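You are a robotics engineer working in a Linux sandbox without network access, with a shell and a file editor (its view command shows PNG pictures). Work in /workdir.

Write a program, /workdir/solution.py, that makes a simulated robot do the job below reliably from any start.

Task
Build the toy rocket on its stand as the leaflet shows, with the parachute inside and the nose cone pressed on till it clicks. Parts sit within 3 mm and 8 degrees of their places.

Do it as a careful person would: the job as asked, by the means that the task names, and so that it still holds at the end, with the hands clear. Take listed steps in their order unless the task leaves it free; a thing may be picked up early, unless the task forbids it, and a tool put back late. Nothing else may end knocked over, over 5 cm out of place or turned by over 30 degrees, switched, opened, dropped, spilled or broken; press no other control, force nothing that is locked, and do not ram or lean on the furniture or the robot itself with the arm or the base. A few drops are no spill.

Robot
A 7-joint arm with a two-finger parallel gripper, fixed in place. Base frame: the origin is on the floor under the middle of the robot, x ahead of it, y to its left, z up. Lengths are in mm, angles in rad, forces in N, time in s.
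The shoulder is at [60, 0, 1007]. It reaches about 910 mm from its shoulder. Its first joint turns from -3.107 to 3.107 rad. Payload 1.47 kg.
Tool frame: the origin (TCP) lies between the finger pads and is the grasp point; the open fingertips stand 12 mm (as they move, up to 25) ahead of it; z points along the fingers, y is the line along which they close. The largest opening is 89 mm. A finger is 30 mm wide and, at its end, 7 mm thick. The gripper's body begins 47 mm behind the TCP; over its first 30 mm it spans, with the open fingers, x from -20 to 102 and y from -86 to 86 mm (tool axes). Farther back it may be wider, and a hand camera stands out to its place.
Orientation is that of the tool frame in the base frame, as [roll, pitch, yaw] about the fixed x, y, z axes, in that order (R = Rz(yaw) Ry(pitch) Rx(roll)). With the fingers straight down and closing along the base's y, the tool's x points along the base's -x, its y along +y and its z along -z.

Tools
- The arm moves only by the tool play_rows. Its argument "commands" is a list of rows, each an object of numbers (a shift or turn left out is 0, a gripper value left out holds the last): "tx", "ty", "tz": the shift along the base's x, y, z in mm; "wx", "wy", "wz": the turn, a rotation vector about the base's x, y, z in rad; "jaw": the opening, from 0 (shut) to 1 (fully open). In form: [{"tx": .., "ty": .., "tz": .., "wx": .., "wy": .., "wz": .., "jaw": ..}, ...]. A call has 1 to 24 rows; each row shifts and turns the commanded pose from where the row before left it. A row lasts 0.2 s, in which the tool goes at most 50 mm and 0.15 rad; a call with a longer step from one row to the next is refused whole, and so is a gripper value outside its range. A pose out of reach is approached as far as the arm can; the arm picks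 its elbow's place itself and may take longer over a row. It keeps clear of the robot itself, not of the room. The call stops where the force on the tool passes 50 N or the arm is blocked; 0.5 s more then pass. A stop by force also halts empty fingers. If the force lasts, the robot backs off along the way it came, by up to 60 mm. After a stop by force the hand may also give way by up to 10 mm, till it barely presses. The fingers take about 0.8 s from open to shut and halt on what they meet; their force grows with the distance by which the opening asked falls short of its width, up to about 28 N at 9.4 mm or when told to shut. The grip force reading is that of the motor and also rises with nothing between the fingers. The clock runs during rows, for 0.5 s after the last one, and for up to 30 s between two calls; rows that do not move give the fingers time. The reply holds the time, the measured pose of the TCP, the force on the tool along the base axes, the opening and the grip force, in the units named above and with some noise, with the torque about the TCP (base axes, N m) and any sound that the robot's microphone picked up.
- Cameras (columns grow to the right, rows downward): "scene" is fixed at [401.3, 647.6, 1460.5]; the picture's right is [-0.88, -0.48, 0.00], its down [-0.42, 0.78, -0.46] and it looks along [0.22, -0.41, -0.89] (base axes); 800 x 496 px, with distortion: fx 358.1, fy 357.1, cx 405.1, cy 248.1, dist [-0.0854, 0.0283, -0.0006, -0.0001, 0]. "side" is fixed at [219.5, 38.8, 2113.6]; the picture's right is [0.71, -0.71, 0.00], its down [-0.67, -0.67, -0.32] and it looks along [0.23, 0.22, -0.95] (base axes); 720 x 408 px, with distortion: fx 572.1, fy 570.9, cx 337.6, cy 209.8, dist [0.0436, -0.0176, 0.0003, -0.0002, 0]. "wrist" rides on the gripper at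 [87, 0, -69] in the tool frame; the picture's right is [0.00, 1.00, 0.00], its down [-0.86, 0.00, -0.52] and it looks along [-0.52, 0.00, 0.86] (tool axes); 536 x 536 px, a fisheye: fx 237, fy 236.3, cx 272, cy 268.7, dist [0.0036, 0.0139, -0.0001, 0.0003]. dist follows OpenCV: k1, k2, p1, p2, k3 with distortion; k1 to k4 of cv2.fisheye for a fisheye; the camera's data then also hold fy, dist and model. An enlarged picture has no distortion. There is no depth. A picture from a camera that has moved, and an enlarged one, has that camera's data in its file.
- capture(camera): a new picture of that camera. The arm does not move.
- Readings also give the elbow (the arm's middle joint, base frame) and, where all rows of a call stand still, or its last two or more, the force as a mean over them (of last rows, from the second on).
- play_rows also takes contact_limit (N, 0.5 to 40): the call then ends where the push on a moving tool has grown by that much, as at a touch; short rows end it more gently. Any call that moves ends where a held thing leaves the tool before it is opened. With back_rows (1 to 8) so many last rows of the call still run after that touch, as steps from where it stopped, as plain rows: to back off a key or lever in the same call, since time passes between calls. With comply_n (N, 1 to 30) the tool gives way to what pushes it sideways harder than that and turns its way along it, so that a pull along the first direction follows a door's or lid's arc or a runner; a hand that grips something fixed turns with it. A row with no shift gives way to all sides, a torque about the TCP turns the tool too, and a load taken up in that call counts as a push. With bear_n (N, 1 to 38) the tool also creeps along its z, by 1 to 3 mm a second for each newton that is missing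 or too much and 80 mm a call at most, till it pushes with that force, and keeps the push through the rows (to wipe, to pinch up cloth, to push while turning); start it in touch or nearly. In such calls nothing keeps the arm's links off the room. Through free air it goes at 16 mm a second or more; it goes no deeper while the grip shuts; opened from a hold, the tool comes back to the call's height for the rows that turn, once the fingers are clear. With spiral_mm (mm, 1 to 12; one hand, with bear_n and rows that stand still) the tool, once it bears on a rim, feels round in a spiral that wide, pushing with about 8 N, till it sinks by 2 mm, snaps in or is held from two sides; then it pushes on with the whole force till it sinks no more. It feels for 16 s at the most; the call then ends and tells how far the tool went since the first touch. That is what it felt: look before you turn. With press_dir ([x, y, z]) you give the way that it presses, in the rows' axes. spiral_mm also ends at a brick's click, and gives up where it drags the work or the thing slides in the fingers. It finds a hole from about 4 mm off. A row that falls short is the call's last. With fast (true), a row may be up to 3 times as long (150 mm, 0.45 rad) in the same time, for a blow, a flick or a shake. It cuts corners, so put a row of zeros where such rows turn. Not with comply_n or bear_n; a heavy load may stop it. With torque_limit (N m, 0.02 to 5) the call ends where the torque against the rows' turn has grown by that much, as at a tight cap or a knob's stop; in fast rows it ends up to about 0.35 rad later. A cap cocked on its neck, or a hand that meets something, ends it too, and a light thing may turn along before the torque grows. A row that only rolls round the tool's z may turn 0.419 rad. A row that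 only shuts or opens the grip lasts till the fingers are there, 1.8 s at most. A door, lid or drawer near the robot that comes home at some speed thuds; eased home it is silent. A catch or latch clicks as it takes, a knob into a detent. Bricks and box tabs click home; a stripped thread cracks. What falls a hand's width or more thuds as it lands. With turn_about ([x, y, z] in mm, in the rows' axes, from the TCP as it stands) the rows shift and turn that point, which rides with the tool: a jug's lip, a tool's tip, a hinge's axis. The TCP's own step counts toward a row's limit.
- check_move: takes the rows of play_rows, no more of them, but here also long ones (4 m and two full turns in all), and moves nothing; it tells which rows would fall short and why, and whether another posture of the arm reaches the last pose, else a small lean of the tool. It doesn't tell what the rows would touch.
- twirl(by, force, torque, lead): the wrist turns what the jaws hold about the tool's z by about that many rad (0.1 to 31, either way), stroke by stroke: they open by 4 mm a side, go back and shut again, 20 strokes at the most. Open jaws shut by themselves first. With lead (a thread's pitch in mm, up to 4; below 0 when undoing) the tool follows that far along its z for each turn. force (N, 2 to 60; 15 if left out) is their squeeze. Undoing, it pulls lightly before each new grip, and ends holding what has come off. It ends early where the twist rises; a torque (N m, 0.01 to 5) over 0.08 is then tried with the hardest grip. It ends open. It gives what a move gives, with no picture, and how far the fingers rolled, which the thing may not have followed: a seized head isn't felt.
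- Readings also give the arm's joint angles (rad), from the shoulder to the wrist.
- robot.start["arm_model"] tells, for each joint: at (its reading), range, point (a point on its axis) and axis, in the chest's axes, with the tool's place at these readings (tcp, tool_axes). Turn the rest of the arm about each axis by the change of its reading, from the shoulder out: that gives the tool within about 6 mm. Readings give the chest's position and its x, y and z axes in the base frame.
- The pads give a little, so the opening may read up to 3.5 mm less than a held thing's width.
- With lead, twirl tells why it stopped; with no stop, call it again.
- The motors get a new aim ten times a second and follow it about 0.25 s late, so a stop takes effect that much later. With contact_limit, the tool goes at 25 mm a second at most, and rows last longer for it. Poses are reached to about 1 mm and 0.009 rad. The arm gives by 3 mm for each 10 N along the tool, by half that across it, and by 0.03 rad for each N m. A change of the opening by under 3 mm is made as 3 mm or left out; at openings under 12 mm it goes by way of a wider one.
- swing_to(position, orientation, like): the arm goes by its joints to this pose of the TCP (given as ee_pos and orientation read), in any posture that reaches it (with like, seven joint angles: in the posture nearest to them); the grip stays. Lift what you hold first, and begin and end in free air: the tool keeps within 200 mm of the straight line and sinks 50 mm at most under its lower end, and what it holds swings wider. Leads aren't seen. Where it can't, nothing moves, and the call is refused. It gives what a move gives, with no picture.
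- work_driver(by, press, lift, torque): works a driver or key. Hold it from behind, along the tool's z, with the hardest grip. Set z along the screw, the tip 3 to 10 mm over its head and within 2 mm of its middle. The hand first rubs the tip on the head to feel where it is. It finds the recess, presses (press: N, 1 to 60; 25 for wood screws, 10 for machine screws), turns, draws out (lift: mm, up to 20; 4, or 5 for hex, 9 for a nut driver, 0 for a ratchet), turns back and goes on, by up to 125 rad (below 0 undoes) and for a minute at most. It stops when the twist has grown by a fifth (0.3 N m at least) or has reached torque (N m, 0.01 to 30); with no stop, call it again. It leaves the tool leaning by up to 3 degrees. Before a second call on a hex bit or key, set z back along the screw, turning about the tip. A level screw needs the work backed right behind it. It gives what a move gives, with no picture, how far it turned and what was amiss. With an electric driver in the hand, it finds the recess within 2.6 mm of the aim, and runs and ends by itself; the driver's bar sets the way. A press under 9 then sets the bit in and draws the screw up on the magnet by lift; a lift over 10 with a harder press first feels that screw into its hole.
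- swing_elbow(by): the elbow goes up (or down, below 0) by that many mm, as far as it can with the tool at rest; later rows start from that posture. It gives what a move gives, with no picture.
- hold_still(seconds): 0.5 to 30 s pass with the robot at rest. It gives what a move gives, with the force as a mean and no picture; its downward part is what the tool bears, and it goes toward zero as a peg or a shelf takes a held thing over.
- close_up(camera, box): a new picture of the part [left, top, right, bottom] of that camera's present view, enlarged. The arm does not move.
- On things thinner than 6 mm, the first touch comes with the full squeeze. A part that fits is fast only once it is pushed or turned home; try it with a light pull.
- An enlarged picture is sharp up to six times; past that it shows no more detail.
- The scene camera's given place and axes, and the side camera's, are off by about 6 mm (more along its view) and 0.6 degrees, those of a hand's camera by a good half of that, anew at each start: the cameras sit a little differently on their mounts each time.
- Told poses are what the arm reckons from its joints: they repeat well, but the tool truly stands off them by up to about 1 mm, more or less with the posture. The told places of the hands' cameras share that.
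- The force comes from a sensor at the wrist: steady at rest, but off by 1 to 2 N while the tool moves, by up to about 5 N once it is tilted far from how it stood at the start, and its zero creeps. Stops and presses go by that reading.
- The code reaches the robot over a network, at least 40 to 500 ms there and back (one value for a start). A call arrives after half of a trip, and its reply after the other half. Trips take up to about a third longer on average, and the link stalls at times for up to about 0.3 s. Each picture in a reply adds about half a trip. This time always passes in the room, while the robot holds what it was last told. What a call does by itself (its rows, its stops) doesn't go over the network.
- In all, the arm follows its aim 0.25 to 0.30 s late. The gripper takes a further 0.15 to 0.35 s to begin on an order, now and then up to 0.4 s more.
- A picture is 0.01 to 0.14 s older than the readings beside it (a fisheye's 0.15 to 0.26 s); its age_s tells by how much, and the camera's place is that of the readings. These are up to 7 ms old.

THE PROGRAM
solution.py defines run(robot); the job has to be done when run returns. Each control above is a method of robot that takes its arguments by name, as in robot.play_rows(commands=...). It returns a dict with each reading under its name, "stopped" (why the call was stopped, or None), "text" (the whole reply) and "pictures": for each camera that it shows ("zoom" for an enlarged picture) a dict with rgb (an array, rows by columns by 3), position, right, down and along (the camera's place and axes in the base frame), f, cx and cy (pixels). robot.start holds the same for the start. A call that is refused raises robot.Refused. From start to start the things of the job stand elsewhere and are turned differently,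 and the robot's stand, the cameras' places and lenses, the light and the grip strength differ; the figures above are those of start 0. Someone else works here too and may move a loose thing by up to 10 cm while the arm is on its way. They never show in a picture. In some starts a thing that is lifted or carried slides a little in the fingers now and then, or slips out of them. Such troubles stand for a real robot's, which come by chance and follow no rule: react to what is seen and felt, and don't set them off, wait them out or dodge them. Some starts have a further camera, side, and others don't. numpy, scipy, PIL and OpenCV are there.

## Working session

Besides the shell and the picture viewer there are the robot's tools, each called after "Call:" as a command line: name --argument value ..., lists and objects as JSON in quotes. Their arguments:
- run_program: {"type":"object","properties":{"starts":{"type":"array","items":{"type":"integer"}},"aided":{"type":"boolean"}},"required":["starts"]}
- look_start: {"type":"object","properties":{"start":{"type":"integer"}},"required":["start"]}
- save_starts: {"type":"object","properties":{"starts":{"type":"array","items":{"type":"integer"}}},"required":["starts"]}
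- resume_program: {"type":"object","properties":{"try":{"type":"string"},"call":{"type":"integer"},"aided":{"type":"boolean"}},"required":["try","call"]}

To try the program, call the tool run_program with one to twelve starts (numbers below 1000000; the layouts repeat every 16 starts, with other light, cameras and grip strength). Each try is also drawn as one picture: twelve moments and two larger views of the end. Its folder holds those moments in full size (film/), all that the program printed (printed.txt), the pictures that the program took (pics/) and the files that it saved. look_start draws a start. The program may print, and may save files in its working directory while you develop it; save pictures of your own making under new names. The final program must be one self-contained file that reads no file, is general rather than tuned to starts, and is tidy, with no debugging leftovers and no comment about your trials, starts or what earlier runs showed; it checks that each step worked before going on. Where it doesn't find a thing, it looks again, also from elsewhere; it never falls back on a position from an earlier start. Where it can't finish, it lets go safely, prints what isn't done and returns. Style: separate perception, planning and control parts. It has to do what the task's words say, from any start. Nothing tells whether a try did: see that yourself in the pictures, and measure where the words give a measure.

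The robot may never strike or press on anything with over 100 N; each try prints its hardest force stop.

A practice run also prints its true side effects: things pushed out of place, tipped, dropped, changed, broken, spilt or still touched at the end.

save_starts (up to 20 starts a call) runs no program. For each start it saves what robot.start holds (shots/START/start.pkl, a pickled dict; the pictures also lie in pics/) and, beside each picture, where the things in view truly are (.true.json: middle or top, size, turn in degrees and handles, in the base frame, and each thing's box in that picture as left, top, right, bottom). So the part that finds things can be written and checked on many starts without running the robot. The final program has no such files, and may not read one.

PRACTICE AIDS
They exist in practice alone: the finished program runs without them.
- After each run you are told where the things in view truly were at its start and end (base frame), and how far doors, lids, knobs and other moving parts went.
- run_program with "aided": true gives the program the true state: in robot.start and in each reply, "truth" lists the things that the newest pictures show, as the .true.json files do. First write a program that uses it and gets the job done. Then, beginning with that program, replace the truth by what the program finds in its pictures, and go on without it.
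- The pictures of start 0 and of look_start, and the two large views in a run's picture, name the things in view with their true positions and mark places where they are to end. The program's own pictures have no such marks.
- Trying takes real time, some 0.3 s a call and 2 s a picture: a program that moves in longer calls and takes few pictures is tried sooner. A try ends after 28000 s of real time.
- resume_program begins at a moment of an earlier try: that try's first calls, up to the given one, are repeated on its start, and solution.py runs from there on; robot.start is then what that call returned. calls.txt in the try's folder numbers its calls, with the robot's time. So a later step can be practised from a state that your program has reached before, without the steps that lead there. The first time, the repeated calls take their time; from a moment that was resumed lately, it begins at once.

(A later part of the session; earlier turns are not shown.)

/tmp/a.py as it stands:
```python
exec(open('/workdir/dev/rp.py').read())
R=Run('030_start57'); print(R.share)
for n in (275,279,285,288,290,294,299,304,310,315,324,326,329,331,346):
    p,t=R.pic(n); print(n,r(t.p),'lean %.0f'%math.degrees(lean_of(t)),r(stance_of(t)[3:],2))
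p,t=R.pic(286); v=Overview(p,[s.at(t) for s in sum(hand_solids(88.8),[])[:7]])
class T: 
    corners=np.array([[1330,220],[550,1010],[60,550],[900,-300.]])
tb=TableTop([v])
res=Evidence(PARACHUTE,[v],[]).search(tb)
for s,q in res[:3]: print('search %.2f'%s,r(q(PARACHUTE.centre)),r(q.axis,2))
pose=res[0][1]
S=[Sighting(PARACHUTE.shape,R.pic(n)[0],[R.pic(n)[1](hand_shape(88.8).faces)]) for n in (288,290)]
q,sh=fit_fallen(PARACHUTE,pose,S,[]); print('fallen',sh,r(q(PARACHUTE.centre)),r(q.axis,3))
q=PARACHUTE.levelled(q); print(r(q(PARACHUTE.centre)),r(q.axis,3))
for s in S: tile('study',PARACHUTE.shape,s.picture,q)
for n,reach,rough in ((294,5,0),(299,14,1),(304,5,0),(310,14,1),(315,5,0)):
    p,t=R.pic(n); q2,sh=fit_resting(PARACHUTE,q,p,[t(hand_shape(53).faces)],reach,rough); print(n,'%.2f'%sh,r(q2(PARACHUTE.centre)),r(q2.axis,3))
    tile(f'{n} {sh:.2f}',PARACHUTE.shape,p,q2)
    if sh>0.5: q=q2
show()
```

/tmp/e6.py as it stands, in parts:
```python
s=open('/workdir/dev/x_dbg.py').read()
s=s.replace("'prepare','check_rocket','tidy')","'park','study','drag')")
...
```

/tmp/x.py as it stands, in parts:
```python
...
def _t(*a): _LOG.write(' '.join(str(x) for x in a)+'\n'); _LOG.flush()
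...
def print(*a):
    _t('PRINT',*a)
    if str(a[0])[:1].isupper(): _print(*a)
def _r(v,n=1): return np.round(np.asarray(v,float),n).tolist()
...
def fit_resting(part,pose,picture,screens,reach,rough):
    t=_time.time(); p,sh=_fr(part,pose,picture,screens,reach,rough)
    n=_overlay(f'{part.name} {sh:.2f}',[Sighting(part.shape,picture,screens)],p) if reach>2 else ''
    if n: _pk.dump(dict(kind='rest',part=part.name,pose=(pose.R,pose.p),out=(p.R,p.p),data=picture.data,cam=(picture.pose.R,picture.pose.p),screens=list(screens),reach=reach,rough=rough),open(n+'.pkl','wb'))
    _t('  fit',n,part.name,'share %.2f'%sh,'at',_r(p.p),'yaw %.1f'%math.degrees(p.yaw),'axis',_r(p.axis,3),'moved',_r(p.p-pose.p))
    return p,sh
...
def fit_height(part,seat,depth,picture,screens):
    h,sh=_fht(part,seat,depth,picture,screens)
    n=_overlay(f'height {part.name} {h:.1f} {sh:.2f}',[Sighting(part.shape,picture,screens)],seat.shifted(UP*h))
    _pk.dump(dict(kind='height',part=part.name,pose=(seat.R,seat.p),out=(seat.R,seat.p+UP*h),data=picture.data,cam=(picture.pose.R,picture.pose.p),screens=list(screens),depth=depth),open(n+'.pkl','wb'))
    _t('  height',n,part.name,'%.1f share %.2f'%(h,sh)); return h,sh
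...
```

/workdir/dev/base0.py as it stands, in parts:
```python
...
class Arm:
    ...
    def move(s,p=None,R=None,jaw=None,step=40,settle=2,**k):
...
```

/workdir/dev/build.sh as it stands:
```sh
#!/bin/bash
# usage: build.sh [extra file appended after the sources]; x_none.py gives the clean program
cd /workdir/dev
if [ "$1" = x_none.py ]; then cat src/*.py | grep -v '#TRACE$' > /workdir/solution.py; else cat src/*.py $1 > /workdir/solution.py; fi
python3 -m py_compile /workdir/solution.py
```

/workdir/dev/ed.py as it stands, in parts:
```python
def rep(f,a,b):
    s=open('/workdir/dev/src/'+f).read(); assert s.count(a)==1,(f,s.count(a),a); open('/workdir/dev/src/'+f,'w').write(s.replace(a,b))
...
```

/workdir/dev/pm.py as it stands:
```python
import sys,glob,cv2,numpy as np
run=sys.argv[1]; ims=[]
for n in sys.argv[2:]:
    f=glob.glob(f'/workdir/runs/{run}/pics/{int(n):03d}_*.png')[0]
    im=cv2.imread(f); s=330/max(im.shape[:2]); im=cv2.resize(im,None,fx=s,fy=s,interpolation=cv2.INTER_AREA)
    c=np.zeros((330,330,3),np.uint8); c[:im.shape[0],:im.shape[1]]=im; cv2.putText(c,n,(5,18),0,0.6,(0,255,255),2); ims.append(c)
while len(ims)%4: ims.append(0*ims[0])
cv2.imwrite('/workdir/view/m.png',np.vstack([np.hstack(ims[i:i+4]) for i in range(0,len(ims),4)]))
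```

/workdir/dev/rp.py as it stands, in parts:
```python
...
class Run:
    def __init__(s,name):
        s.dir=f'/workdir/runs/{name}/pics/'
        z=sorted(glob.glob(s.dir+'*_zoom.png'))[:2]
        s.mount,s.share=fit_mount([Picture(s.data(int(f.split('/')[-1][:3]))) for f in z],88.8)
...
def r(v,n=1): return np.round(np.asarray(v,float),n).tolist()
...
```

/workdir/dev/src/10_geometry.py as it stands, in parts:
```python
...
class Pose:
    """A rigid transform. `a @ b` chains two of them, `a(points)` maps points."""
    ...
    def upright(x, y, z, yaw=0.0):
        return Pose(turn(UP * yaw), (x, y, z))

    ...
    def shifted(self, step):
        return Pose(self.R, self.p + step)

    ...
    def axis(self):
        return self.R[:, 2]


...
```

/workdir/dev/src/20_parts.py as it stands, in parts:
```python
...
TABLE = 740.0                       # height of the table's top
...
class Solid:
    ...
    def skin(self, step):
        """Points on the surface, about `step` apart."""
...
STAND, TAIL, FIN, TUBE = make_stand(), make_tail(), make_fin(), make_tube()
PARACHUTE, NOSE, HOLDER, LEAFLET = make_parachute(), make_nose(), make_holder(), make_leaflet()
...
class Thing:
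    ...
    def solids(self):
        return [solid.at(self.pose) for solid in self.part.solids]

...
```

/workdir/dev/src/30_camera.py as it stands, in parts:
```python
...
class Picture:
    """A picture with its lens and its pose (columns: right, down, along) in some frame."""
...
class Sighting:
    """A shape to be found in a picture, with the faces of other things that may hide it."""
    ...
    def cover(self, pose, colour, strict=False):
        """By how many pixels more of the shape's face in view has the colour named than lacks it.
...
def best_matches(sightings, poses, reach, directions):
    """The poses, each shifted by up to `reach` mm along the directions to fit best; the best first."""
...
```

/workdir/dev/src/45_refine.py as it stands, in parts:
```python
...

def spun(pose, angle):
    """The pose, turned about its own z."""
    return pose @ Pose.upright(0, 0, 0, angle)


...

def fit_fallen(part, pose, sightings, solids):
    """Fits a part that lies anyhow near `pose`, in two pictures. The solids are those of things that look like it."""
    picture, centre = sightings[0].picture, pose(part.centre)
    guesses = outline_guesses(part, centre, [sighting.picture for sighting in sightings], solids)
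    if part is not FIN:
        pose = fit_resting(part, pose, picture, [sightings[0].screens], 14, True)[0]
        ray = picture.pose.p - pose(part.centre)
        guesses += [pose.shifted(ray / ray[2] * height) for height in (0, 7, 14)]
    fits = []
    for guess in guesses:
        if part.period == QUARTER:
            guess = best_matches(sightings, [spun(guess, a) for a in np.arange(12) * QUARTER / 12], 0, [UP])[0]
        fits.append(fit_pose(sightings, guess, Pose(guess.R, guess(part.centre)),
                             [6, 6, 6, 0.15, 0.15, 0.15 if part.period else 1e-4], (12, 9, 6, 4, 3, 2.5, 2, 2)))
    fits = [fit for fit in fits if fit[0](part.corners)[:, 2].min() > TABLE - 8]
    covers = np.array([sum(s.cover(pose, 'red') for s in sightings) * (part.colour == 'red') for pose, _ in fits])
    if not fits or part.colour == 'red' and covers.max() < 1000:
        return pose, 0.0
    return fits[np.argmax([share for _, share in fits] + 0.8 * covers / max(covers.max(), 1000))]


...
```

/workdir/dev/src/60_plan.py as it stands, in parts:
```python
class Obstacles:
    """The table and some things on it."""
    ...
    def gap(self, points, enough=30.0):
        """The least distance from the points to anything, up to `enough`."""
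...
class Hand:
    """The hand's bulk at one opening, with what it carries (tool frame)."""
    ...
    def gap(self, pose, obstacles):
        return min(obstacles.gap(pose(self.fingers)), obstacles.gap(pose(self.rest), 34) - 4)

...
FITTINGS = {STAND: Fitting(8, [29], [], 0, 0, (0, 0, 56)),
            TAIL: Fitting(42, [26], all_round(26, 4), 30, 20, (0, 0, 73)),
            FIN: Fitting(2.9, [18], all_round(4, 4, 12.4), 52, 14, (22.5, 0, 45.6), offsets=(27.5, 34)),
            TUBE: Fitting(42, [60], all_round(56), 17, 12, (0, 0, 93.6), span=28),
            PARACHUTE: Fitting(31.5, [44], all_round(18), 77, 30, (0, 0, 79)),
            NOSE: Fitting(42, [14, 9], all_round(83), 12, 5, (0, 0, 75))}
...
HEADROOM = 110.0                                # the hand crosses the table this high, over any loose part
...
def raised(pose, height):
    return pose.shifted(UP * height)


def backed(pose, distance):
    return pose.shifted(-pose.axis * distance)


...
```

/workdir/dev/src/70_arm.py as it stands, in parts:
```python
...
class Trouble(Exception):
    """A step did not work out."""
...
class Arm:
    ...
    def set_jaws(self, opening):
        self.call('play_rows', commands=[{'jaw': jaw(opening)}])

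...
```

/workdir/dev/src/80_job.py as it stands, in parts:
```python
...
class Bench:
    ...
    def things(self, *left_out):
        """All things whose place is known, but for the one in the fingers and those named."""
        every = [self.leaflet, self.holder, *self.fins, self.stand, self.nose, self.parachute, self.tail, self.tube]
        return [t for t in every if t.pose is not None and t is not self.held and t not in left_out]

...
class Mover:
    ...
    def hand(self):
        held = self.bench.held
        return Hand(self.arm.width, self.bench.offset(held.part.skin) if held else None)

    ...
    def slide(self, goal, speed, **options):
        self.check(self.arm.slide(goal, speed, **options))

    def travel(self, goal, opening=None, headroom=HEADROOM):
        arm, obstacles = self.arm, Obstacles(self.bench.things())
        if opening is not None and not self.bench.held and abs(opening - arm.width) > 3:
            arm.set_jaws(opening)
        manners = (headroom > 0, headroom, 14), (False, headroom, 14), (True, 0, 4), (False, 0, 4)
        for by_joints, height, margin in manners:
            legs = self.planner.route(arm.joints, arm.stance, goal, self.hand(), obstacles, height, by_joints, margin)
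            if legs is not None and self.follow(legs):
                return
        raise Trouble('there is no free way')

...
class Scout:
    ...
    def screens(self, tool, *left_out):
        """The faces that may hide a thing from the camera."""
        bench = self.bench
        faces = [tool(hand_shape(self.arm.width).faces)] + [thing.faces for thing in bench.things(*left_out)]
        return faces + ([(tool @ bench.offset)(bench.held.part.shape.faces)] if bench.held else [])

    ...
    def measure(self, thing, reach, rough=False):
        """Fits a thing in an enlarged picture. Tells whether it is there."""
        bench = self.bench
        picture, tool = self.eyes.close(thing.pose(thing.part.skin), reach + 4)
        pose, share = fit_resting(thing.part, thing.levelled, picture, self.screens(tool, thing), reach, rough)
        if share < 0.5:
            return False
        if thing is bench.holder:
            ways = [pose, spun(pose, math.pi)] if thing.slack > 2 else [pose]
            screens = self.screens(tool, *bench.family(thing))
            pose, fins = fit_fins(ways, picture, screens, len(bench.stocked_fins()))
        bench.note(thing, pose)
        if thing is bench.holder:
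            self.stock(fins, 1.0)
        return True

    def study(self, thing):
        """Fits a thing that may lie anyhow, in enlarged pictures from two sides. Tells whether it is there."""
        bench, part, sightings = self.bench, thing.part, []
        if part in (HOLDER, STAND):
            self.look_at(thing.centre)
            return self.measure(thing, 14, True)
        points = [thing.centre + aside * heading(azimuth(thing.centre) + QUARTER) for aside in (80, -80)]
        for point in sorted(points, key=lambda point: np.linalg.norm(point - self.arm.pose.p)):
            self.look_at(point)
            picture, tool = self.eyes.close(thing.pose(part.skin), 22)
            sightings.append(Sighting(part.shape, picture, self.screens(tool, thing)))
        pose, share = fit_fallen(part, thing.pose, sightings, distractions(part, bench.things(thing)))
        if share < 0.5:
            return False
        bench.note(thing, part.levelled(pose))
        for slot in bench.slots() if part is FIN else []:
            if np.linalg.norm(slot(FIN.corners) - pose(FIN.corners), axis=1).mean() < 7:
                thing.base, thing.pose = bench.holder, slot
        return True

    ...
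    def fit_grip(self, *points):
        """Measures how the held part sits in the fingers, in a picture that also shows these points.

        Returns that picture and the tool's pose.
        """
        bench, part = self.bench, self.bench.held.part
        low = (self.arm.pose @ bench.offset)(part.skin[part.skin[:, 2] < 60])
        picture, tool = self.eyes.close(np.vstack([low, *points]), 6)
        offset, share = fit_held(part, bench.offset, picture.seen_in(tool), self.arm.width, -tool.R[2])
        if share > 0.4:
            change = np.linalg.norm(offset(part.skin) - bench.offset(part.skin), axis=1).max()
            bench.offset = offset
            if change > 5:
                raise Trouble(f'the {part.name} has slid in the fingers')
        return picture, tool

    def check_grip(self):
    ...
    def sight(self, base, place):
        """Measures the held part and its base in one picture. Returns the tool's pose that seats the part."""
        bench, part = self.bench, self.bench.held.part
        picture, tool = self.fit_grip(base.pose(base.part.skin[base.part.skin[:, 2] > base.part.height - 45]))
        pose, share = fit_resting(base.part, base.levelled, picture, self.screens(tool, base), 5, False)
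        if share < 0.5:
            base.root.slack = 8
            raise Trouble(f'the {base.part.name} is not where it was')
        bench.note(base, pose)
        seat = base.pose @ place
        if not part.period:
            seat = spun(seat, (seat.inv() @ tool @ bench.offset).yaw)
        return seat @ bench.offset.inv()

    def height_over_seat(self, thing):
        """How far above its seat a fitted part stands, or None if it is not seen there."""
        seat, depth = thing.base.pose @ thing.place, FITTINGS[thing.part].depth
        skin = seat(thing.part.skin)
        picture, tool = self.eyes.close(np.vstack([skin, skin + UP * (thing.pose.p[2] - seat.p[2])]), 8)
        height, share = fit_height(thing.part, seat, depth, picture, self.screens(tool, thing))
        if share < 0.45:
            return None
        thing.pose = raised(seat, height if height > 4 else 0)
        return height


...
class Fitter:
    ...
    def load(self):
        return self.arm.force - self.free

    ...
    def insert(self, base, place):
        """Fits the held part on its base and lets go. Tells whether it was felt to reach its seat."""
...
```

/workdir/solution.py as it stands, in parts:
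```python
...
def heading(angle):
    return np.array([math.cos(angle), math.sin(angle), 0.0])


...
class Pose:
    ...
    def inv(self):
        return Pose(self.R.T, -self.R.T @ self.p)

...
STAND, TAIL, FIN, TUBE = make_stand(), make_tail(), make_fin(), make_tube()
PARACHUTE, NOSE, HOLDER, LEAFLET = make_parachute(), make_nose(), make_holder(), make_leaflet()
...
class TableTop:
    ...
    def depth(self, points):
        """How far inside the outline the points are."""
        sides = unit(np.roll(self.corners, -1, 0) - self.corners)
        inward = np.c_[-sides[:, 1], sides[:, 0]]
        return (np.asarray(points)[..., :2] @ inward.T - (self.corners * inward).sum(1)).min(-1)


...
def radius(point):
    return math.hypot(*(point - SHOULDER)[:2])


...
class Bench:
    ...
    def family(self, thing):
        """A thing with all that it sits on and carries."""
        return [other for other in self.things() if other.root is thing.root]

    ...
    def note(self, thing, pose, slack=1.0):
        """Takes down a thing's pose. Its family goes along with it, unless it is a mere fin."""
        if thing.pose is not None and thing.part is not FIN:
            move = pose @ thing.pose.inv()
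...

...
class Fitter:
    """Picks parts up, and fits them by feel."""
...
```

```bash
cd /workdir/dev && cat > /tmp/c.py <<'EOF'
exec(open('/workdir/dev/rp.py').read())
import pickle,collections,re
P={p.name:p for p in (TAIL,FIN,TUBE,PARACHUTE,NOSE)}
D=collections.defaultdict(list)
for tr in glob.glob('/workdir/runs/02[5789]_start*/trace.txt')+glob.glob('/workdir/runs/031_start*/trace.txt'):
    for l in open(tr):
        m=re.match(r'\s+height (o\d+) ([a-z ]+?) (-?[\d.]+) share ([\d.]+)',l)
        if not m: continue
        d=pickle.load(open(tr[:-9]+m[1]+'.pkl','rb')); part=P[d['part']]
        pic=Picture(d['data'],Pose(*d['cam'])); s=Sighting(part.shape,pic,d['screens']); out=Pose(*d['out'])
        c=s.cover(out,part.colour); pic.cache['colours']['all']=np.ones(pic.rgb.shape[:2]); a=s.cover(out,'all')
        D[part.name].append((round(c/max(a,1),2),int(a),float(m[4]),tr.split('/')[-2].replace('_start','_'),m[1]))
for k,v in D.items(): print(k,len(v),'minarea',min(x[1] for x in v),sorted(v)[:7])
R=Run('030_start57'); pic,t=R.pic(346)
tube=Pose(None,(598,228,869-47.5)); 
q,sh=fit_resting(TUBE,tube,pic,[],5,False); print(sh,r(q.p))
seat=q@FITTINGS[PARACHUTE].places[0]; sc=[q(TUBE.shape.faces)]
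h,sh=fit_height(PARACHUTE,seat,77,pic,sc); s=Sighting(PARACHUTE.shape,pic,sc); c=s.cover(raised(seat,h),'orange'); pic.cache['colours']['all']=np.ones(pic.rgb.shape[:2]); print(h,sh,c/s.cover(raised(seat,h),'all'))
EOF
python3 /tmp/c.py
```

```text
tail section 33 minarea 51533 [(-0.31, 82770, 0.93, '027_48', 'o016'), (0.09, 85126, 0.95, '029_5', 'o034'), (0.12, 84200, 0.96, '028_5', 'o028'), (0.5, 83643, 0.96, '027_51', 'o013'), (0.98, 51533, 0.97, '031_61', 'o013'), (0.98, 85857, 0.93, '031_57', 'o013'), (0.99, 79144, 0.97, '027_50', 'o013')]
fin 265 minarea 0 [(-0.67, 623, 0.71, '025_41', 'o020'), (-0.65, 757, 0.63, '031_57', 'o020'), (-0.65, 1314, 0.44, '031_61', 'o022'), (-0.42, 1744, 0.68, '031_56', 'o046'), (-0.39, 2117, 0.31, '025_42', 'o041'), (-0.12, 9990, 0.88, '025_37', 'o070'), (0.0, 0, 0.0, '027_47', 'o028')]
body tube 29 minarea 74690 [(-0.39, 76225, 0.89, '025_35', 'o076'), (-0.38, 74690, 0.87, '028_13', 'o171'), (-0.37, 75072, 0.88, '027_53', 'o055'), (-0.37, 77931, 0.88, '025_37', 'o079'), (-0.36, 74786, 0.85, '031_56', 'o059'), (-0.36, 74839, 0.89, '031_61', 'o090'), (-0.36, 74918, 0.88, '027_50', 'o054')]
parachute 29 minarea 1604 [(0.51, 20584, 0.96, '025_36', 'o103'), (0.51, 21226, 0.83, '025_34', 'o066'), (0.55, 1604, 1.0, '028_13', 'o188'), (0.9, 16925, 0.86, '031_56', 'o066'), (0.96, 12187, 0.97, '025_43', 'o059'), (0.96, 18816, 0.87, '025_35', 'o083'), (0.97, 14400, 1.0, '031_61', 'o097')]
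nose cone 59 minarea 165 [(0.98, 58865, 0.9, '027_44', 'o067'), (0.98, 66406, 0.91, '027_48', 'o069'), (0.98, 67123, 0.95, '025_40', 'o074'), (0.98, 69582, 0.91, '028_10', 'o230'), (0.98, 70124, 0.9, '028_13', 'o202'), (0.98, 70478, 0.92, '025_36', 'o110'), (0.98, 77078, 0.97, '025_40', 'o076')]
0.8953168044077136 [596.9, 227.7, 823.1]
8.121823593431259 0.8596491228070176 -0.9713048138082911
```

```bash
cd /workdir/dev && cat > /tmp/b.py <<'EOF'
import glob,re,collections,numpy as np
D=collections.defaultdict(list)
for f in glob.glob('/workdir/runs/0[23]*_start*/trace.txt'):
    for l in open(f):
        m=re.match(r'\s+(fallen) (o\d+) ([a-z ]+?) (?:-?[\d.]+ )?share ([\d.]+)',l)
        if m: D[m[1],m[3]].append((float(m[4]),f.split('/')[-2].replace('_start','_'),m[2]))
for k,v in sorted(D.items()):
    s=np.array([x[0] for x in v]); print(k,len(s),'hist',np.histogram(s,[0,.3,.4,.5,.6,.7,.8,.9,1.01])[0], [x for x in sorted(v) if .45<x[0]<.78][:9])
EOF
python3 /tmp/b.py; grep -n "return Part(" -B1 -A1 src/20_parts.py | grep -v "^--" | cut -c1-200 | grep "Part(\|lying"; sed -n 10,75p ../runs/030_start61/calls.txt | awk '{printf "%s:%s ", $1, substr($4,1,5)}'; ls ../runs/030_start61/pics/*.png | sed 's/.*\///; s/.png//' | head -36 | tr '\n' ' '
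```

```text
('fallen', 'body tube') 15 hist [0 2 1 1 1 3 7 0] [(0.49, '022_3', 'o135'), (0.51, '028_13', 'o159'), (0.63, '028_10', 'o186'), (0.76, '024_14', 'o131'), (0.77, '024_3', 'o132')]
('fallen', 'fin') 203 hist [67  3  8  4  8 24 49 40] [(0.46, '021_1', 'o026'), (0.46, '022_3', 'o061'), (0.47, '023_3', 'o067'), (0.52, '028_10', 'o111'), (0.54, '021_2', 'o026'), (0.54, '028_9', 'o057'), (0.59, '024_14', 'o050'), (0.62, '025_36', 'o066'), (0.62, '028_10', 'o043')]
('fallen', 'nose cone') 95 hist [83  0  0  0  0  1  3  8] [(0.73, '028_10', 'o222')]
('fallen', 'parachute') 15 hist [ 0  0  0  0  0  2 10  3] [(0.77, '023_5', 'o147')]
('fallen', 'tail section') 77 hist [ 7 34  4  0  3 10 12  7] [(0.49, '029_9', 'o064'), (0.6, '023_12', 'o019'), (0.63, '025_37', 'o014'), (0.68, '028_10', 'o012'), (0.7, '028_10', 'o018'), (0.72, '022_4', 'o016'), (0.72, '023_12', 'o015'), (0.72, '023_5', 'o016'), (0.73, '024_12', 'o012')]
93:    return Part('stand', shape, solids, 'dark', QUARTER)
109:    return Part('tail section', shape, solids, 'dark', QUARTER, [((1, 0, 0), 21)])
127:    return Part('fin', shape, solids, 'red', 2 * math.pi, [((-0.054, side, 0), 2.75) for side in (-1, 1)])
134:    return Part('body tube', shape, [Solid.cylinder(21, 0, 95)], 'white', 0, [((1, 0, 0), 21)])
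141:    return Part('parachute', shape, [Solid.cylinder(16, 0, 62)], 'orange', 0, [((1, 0, 0), 16)])
151:    return Part('nose cone', shape, solids, 'red', 0, [((1, 0, -0.15), 19.3)])
165:    return Part('fin holder', shape, solids, 'wood', math.pi)
174:    return Part('leaflet', Shape().chain(corners, 6.0), solids, 'white', math.pi)
10:swing 11:captu 12:play_ 13:captu 14:close 15:swing 16:captu 17:close 18:play_ 19:swing 20:play_ 21:close 22:play_ 23:play_ 24:play_ 25:play_ 26:play_ 27:play_ 28:swing 29:play_ 30:close 31:play_ 32:close 33:play_ 34:play_ 35:play_ 36:play_ 37:play_ 38:play_ 39:play_ 40:play_ 41:play_ 42:play_ 43:play_ 44:close 45:play_ 46:play_ 47:close 48:play_ 49:play_ 50:play_ 51:captu 52:close 53:play_ 54:close 55:close 56:close 57:play_ 58:play_ 59:captu 60:play_ 61:close 62:swing 63:close 64:play_ 65:captu 66:close 67:play_ 68:swing 69:play_ 70:play_ 71:play_ 72:play_ 73:play_ 74:play_ 75:play_ 000_scene 000_side 000_wrist 004_zoom 005_zoom 006_wrist 008_wrist 011_wrist 013_wrist 016_wrist 017_zoom 019_wrist 020_zoom 025_zoom 037_zoom 040_zoom 055_zoom 059_zoom 064_wrist 065_zoom 067_zoom 068_zoom 069_zoom 073_wrist 076_zoom 078_zoom 081_wrist 082_zoom 096_wrist 099_zoom 101_zoom 104_wrist 105_zoom 120_wrist 122_zoom 125_zoom 
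```

```bash
cd /workdir && python3 dev/pm.py 030_start61 17 20 25 37 40 55 59 65 67 76 78 82
```

```text
(no output)
```

View /workdir/view/m.png

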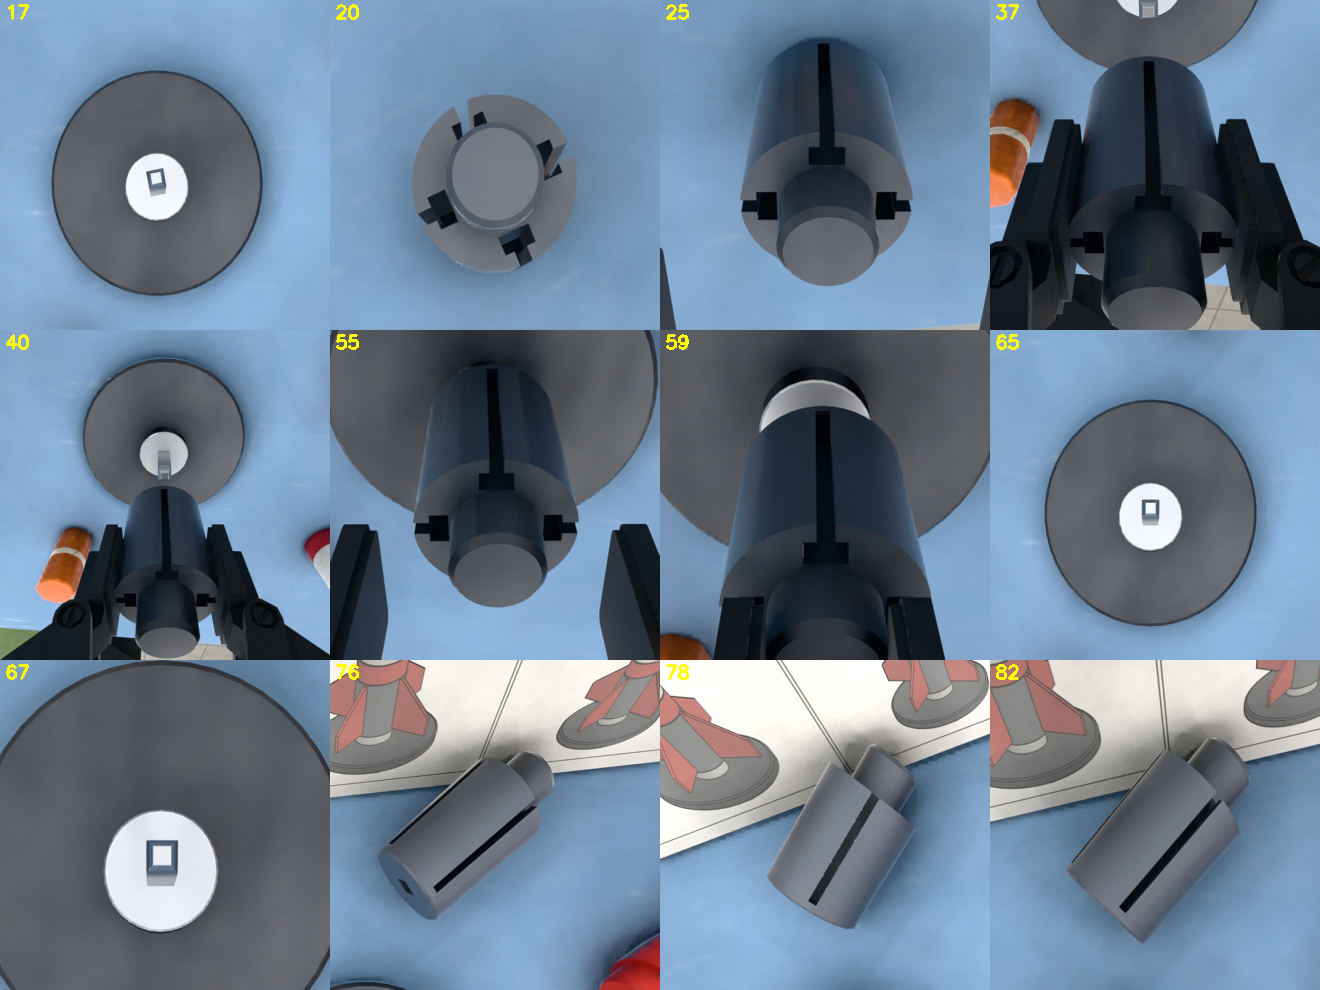

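```bash
cd /workdir && awk '{s=substr($4,1,1); if($4=="close_up")s="Z"; if($4=="capture")s="C"; if($1%20==0) printf "[%d]",$1; printf "%s", s}' runs/030_start56/calls.txt; echo; ls runs/030_start56/pics/*zoom.png | sed 's/.*\///; s/_zoom.png//' | tr '\n' ' '; grep -n "slid\|inside\|press" runs/031_start56/trace.txt | awk -F: '{print $1": "$2$3}' | cut -c1-70 | awk '/inside/{n++; next} /press/{if(n)printf "thread %d; ", n; n=0; next} /PRINT/{print}'; grep "held o" runs/031_start56/trace.txt | cut -c1-110 | head -14
```

```text
psZZCpCsCsCsCZsCZps[20]pZpppppppppZpZpppppp[40]pppppZppsCZpspZppppp[60]pZpZpphppZpZpphppZpZ[80]pppppppppppppppppppp[100]ppppZppspZppppppppZp[120]psCZpspZppppppppsZpZ[140]ppppppppppppppppZpps[160]CZpspZpppppppZpZpppp[180]pppppppppZppsCZpspZp[200]ppppppsZpZpppppppppp[220]pppppppZppspZppppppp[240]ZppZZZZsCZppZppppppZ[260]pZppppppppppppZppspC[280]ZpspZppppppsZpZppppp[300]ZpsCZpsZpppppppspZpZ[320]ppppppppppZppspZpppp[340]ppppppZps
003 005 017 020 025 039 041 057 063 068 077 080 087 090 097 099 129 135 145 151 155 167 169 188 193 198 207 209 225 230 235 245 247 266 272 280 283 284 286 287 290 293 300 303 317 323 327 336 338 344 349 352 363 365 376 382 393 thread 8; 167: PRINT Trying again the fin has slid in the fingers
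thread 39; thread 13; thread 9;   held o010 tail section share 0.87 slid [0.24, 0.01, -0.18] turn [-0.0, 0.001, 0.0]
  held o011 tail section share 0.93 slid [-0.1, -0.02, 0.12] turn [-0.001, -0.0, -0.001]
  held o017 fin share 0.77 slid [0.18, 0.09, 0.26] turn [0.002, 0.007, 0.001]
  held o018 fin share 0.80 slid [0.02, 0.07, 0.01] turn [0.0, -0.004, 0.001]
  held o024 fin share 0.87 slid [-2.68, 0.0, 3.99] turn [-0.001, 0.047, -0.0]
  held o025 fin share 0.86 slid [0.09, -0.02, -0.11] turn [-0.0, -0.001, -0.0]
  held o026 fin share 0.88 slid [-0.05, 0.01, -0.04] turn [0.0, -0.001, 0.0]
  held o034 fin share 0.96 slid [-1.55, 0.02, 2.1] turn [0.0, 0.026, 0.0]
  held o035 fin share 0.88 slid [-0.23, -0.01, 0.23] turn [-0.0, 0.002, 0.0]
  held o043 fin share 0.88 slid [-0.46, -0.0, 1.31] turn [0.001, 0.02, -0.0]
  held o044 fin share 0.83 slid [-0.3, -0.02, 0.37] turn [0.0, 0.003, -0.0]
  held o056 body tube share 0.86 slid [-0.27, 0.0, 0.61] turn [-0.002, 0.001, 0.0]
  held o057 body tube share 0.96 slid [-0.12, -0.0, 0.15] turn [-0.0, 0.002, 0.0]
  held o063 parachute share 0.94 slid [-1.55, 0.03, 0.0] turn [0.004, 0.007, -0.0]
```

```bash
cd /workdir && python3 dev/pm.py 030_start56 57 63 68 77 80 87 90 97 99 129 280 283 284 286 287 290
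```

```text
(no output)
```

View /workdir/view/m.png

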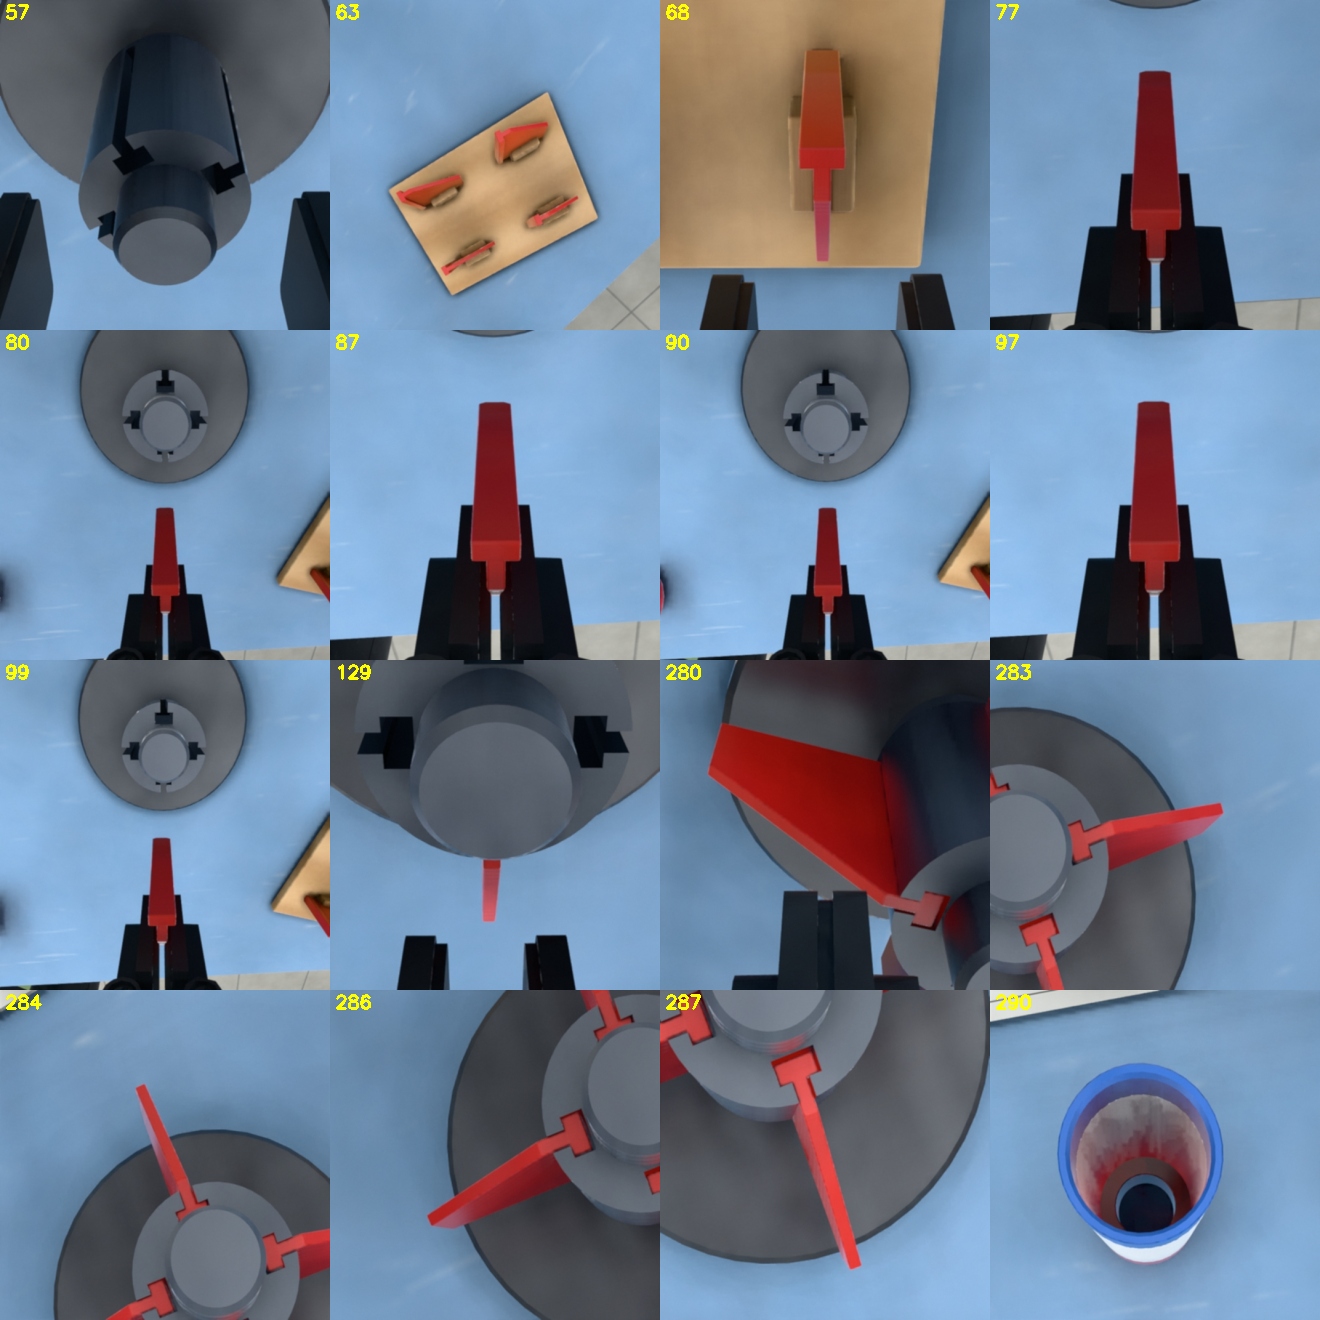

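```bash
cd /workdir/dev && cat > /tmp/d.py <<'EOF'
import glob,re,cv2,numpy as np
L=[]
for f in sorted(glob.glob('/workdir/runs/02[5789]_start*/trace.txt')+glob.glob('/workdir/runs/031_start*/trace.txt')):
    for l in open(f):
        m=re.match(r'\s+(fit|held|fallen) (o\d+) ([a-z ]+?) share ([\d.]+)',l)
        if m and (0.48<=float(m[4])<0.69 and m[3]!='fin' or m[1]=='held' and float(m[4])<0.69): L.append((f[:-9]+m[2]+'.jpg',f.split('/')[-2].replace('_start','_')))
print(len(L))
ims=[]
for f,t in L[:20]:
    im=cv2.imread(f); k=260/max(im.shape[:2]); im=cv2.resize(im,None,fx=k,fy=k,interpolation=cv2.INTER_AREA)
    c=np.zeros((260,260,3),np.uint8); c[:im.shape[0],:im.shape[1]]=im; cv2.putText(c,t+' '+f[-8:-4],(5,252),0,0.5,(0,255,255),1); ims.append(c)
ims+=[0*ims[0]]*(-len(ims)%5)
cv2.imwrite('/workdir/view/m.png',np.vstack([np.hstack(ims[i:i+5]) for i in range(0,len(ims),5)]))
EOF
python3 /tmp/d.py; grep -n "Shape(" src/20_parts.py | cut -c1-70
```

```text
16
85:    shape = Shape().ring(60, 12, 100).ring(58, 14, 100).ring(60, 3.
97:    shape, rim, gap = Shape(), 20.93, math.asin(1.75 / 21)
116:    shape = Shape(0.05)
131:    shape = Shape().ring(21, 0.5, 60).ring(21, 18.3, 60).ring(21, 
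138:    shape = Shape(0.5).ring(15.3, 2, 40).ring(14.8, 61.8, 60).ring
147:    shape = Shape(0.1).ring(16, 0, 60).ring(21, 12, 72).ring(2.7, 
158:    shape = Shape().chain([(-85, -60, 12), (85, -60, 12), (85, 60,
174:    return Part('leaflet', Shape().chain(corners, 6.0), solids, 'w
195:    shape, back = Shape(), finger_setback(width)
```

View /workdir/view/m.png

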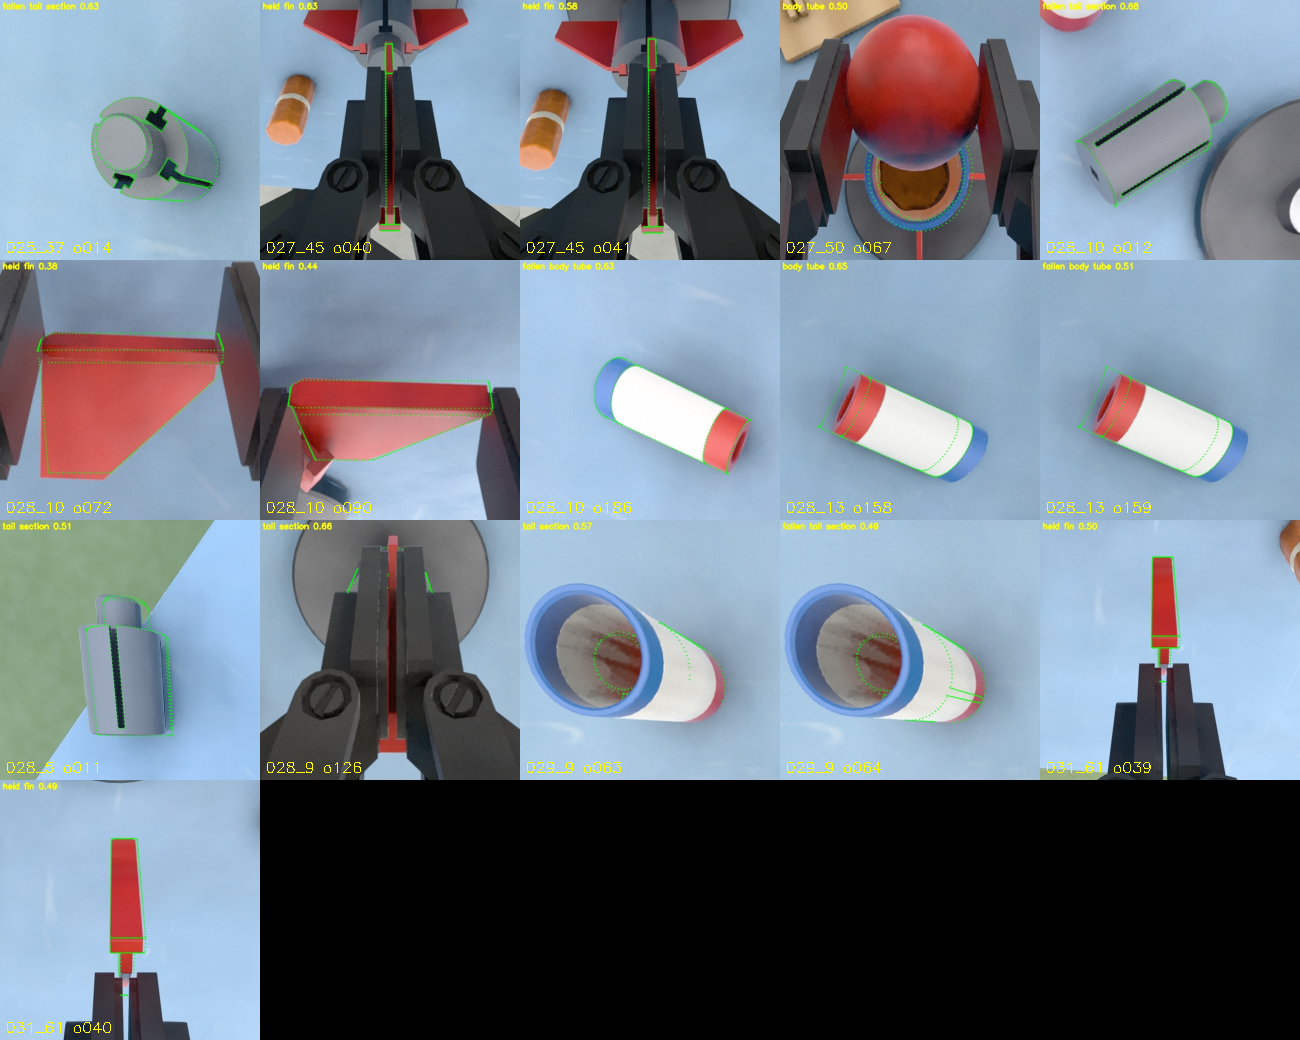

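```bash
cd /workdir/dev && cp -r src bak/src_030 && cat > /tmp/e.py <<'EOF'
import sys; sys.path.insert(0,'/workdir/dev')
from ed import rep
rep('45_refine.py','''def spun(pose, angle):
''','''def convincing(part, share):
    """Whether this share of matching edges tells that a fit is right. Rough edges often match by chance."""
    return share > {FIN: 0.5, PARACHUTE: 0.7}.get(part, 0.58)


def spun(pose, angle):
''')
rep('45_refine.py','''def fit_fallen(part, pose, sightings, solids):
''','''def rest_guesses(part, point, sightings):
    """For each way in which the part can rest on the table, the poses near a point that best fit the pictures."""
    guesses = []
    for rest in part.rests:
        yaws = [0] if rest.axis[2] > 0.9 else np.arange(48) * math.pi / 24
        poses = [Pose.upright(*point[:2], TABLE, yaw) @ rest for yaw in yaws]
        guesses += best_matches(sightings, poses, 22, np.eye(3)[:2])[:3]
    return guesses


def fit_fallen(part, pose, sightings, solids):
''')
rep('45_refine.py','''        guesses += [pose.shifted(ray / ray[2] * height) for height in (0, 7, 14)]
''','''        guesses += [pose.shifted(ray / ray[2] * height) for height in (0, 7, 14)]
        guesses += rest_guesses(part, centre, sightings)
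''')
rep('80_job.py','''reach, rough)
        if share < 0.5:
            return False
''','''reach, rough)
        if not convincing(thing.part, share):
            return False
''')
rep('80_job.py','''bench.things(thing)))
        if share < 0.5:
            return False
''','''bench.things(thing)))
        if not convincing(part, share):
            return False
''')
rep('80_job.py','''        Returns that picture and the tool's pose.
''','''        Returns that picture, the tool's pose, and the share of the part's edges that match.
''')
rep('80_job.py','''has slid in the fingers')
        return picture, tool
''','''has slid in the fingers')
        return picture, tool, share
''')
rep('80_job.py','''        picture, tool = self.fit_grip(base.pose(base.part.skin[base.part.skin[:, 2] > base.part.height - 45]))
''','''        picture, tool, share = self.fit_grip(base.pose(base.part.skin[base.part.skin[:, 2] > base.part.height - 45]))
        if part is not FIN and not convincing(part, share):
            raise Trouble(f'the {part.name} sits askew in the fingers')
''')
rep('80_job.py','''        height, share = fit_height(thing.part, seat, depth, picture, self.screens(tool, thing))
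        if share < 0.45:
            return None
''','''        screens = self.screens(tool, thing)
        height, share = fit_height(thing.part, seat, depth, picture, screens)
        if thing.part is PARACHUTE:     # an empty tube shows much the same edges, but not the colour
            share *= Sighting(PARACHUTE.shape, picture, screens).cover(raised(seat, height), PARACHUTE.colour) > 0
        if share < 0.45:
            return None
''')
rep('80_job.py','''    def travel(self, goal, opening=None, headroom=HEADROOM):
        arm, obstacles = self.arm, Obstacles(self.bench.things())
        if opening is not None and not self.bench.held and abs(opening - arm.width) > 3:
            arm.set_jaws(opening)
''','''    def reshape(self, opening, obstacles):
        """Sets the empty jaws, after drawing back from whatever they would meet as they move."""
        arm = self.arm
        hands = [Hand(width) for width in np.linspace(arm.width, opening, 5)[1:]]
        for distance in range(0, 61, 10):
            if all(obstacles.gap(backed(arm.aim, distance)(hand.fingers)) > 3 for hand in hands):
                if distance:
                    self.slide(backed(arm.aim, distance), 10)
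                break
        arm.set_jaws(opening)

    def travel(self, goal, opening=None, headroom=HEADROOM):
        arm, obstacles = self.arm, Obstacles(self.bench.things())
        if opening is not None and not self.bench.held and abs(opening - arm.width) > 3:
            self.reshape(opening, obstacles)
''')
EOF
python3 /tmp/e.py && awk 'length>120' src/*.py; python3 /tmp/a.py | tail -8
cat > /tmp/f.py <<'EOF'
exec(open('/workdir/dev/rp.py').read())
import pickle,re,time
P={p.name:p for p in (TAIL,FIN,TUBE,PARACHUTE,NOSE)}
k=0; same=0
for tr in sorted(glob.glob('/workdir/runs/0[23]*_start*/trace.txt')):
    for l in open(tr):
        m=re.match(r'\s+fallen (o\d+) ([a-z ]+?) share ([\d.]+)',l)
        if not m or m[2]=='fin' or (float(m[3])<0.45 and hash(l)%5 and m[2]!='body tube'): continue
        k+=1
        if k%2!=int(sys.argv[1]): continue
        try: d=pickle.load(open(tr[:-9]+m[1]+'.pkl','rb')); part=P[d['part']]
        except Exception: continue
        S=[Sighting(part.shape,Picture(a,Pose(*c)),[s]) for a,c,s in zip(d['datas'],d['cams'],d['screens'])]
        sol=[]
        for sp,tu,Rr,p in d.get('solids',[]):
            s=copy.copy(TUBE.solids[0]); s.spans,s.turned,s.pose=sp,tu,Pose(Rr,p); sol.append(s)
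        t=time.time(); q,sh=fit_fallen(part,Pose(*d['pose']),S,sol); o=Pose(*d['out'])
        dc=np.linalg.norm(q(part.centre)-o(part.centre)); da=math.degrees(math.acos(min(1,abs(q.axis@o.axis))))
        if (dc>2 or da>3) and max(sh,float(m[3]))>0.5 or convincing(part,sh)!=(float(m[3])>=.5): print(tr.split('/')[-2],m[1],part.name,m[3],'-> %.2f dc %.1f da %.0f axis z %.2f %.1fs'%(sh,dc,da,q.axis[2],time.time()-t))
        else: same+=1
print('same',same)
EOF
export PYTHONHASHSEED=0; (python3 /tmp/f.py 0 > /tmp/f0.txt 2>&1 & python3 /tmp/f.py 1 > /tmp/f1.txt 2>&1; wait); cat /tmp/f0.txt /tmp/f1.txt | tail -30
```

```text
search 0.23 [515.0, 369.0, 756.0] [-0.47, 0.88, 0.0]
fallen 0.8269230769230769 [468.7, 652.9, 771.8] [-0.005, -0.011, 1.0]
[468.7, 652.9, 771.0] [-0.0, -0.0, 1.0]
294 0.92 [468.6, 652.9, 771.1] [0.001, -0.001, 1.0]
299 0.83 [468.7, 652.7, 771.3] [0.001, -0.001, 1.0]
304 0.96 [468.6, 652.8, 771.3] [0.002, -0.002, 1.0]
310 0.84 [468.7, 652.7, 771.4] [0.002, -0.002, 1.0]
315 0.88 [469.7, 653.6, 771.4] [0.002, -0.002, 1.0]
Still running in the background as job /tmp/bash_jobs.1000/c5a1614d225b (pid 10547).
```

```bash
cat /tmp/bash_jobs.1000/c5a1614d225b/rc 2>/dev/null; cat /tmp/f0.txt /tmp/f1.txt | tail -30; ps aux | grep "f.py" | grep -v grep | awk '{print $3,$10,$12,$13}'
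```

```text
0
022_start3 o135 body tube 0.49 -> 0.62 dc 2.1 da 5 axis z -0.04 6.3s
022_start3 o142 body tube 0.38 -> 0.51 dc 37.9 da 35 axis z 0.02 10.0s
023_start12 o012 tail section 0.41 -> 0.95 dc 3.0 da 10 axis z 1.00 12.8s
024_start9 o012 tail section 0.33 -> 0.79 dc 20.6 da 67 axis z -0.00 14.4s
024_start9 o128 tail section 0.33 -> 0.79 dc 24.6 da 66 axis z 0.00 15.1s
024_start9 o145 tail section 0.38 -> 0.81 dc 20.3 da 67 axis z 0.00 9.7s
028_start10 o186 body tube 0.63 -> 0.71 dc 2.0 da 2 axis z 0.02 19.1s
028_start13 o159 body tube 0.51 -> 0.79 dc 11.9 da 1 axis z 0.02 9.7s
same 43
022_start3 o138 body tube 0.39 -> 0.89 dc 21.3 da 38 axis z 0.01 9.4s
024_start9 o088 tail section 0.38 -> 0.90 dc 16.0 da 90 axis z -0.00 15.4s
024_start9 o138 tail section 0.37 -> 0.78 dc 15.9 da 90 axis z 0.00 13.8s
024_start9 o148 tail section 0.39 -> 0.75 dc 20.4 da 66 axis z 0.00 12.8s
same 47
```

```bash
cd /workdir/dev && cat > x_move.py <<'EOF'

# ---- practice only: makes the program believe each part is 6 to 10 cm from where it is, and push every part home
_moved=set()
def _mislead(b,root):
    rng=np.random.default_rng(int(abs(root.pose.p).sum()*100))
    for _ in range(200):
        s=heading(rng.uniform(0,6.3))*rng.uniform(60,100); c=root.centre+s
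        if b.table.depth(c)>40 and 300<radius(c)<720 and all(np.linalg.norm((o.centre-c)[:2])>(130 if o.part in (STAND,HOLDER,LEAFLET) else 75) for o in b.things(*b.family(root))) and LEAFLET.distance(b.leaflet.pose.inv()(c[None]))[0]>110:
            b.note(root,root.pose.shifted(s),root.slack); _t('MISLED',root.part.name,_r(s)); return
_pk0=Fitter.pick
def _pick3(self,thing,grip):
    root=thing.root
    if id(root) not in _moved and root.part not in (STAND,FIN):
        _moved.add(id(root)); _mislead(self.bench,root)
    return _pk0(self,thing,grip)
Fitter.pick=_pick3
_ins=Fitter.insert
def _ins3(self,base,place):
    part=self.bench.held.part; felt=_ins(self,base,place)
    if part in _moved: return felt
    _moved.add(part); return False
Fitter.insert=_ins3
EOF
bash build.sh x_none.py && timeout 300 python3 dry.py 9 13 | cut -c1-200; cat x_dbg.py x_move.py > /tmp/x.py && bash build.sh /tmp/x.py && python3 -c "import ast;ast.parse(open('/workdir/solution.py').read())"
```

```text
9 tail 6/6 finb 18/18 push finb 6/6 finb 6/6 finb 0/0 body 0/0 para 6/6 nose 27/72 | 159 calls 21s
13 tail 0/0 finb 12/12 push finb 6/6 finb 6/6 finT 0/0 body 0/0 para 0/0 nose 3/96 | 158 calls 22s
```

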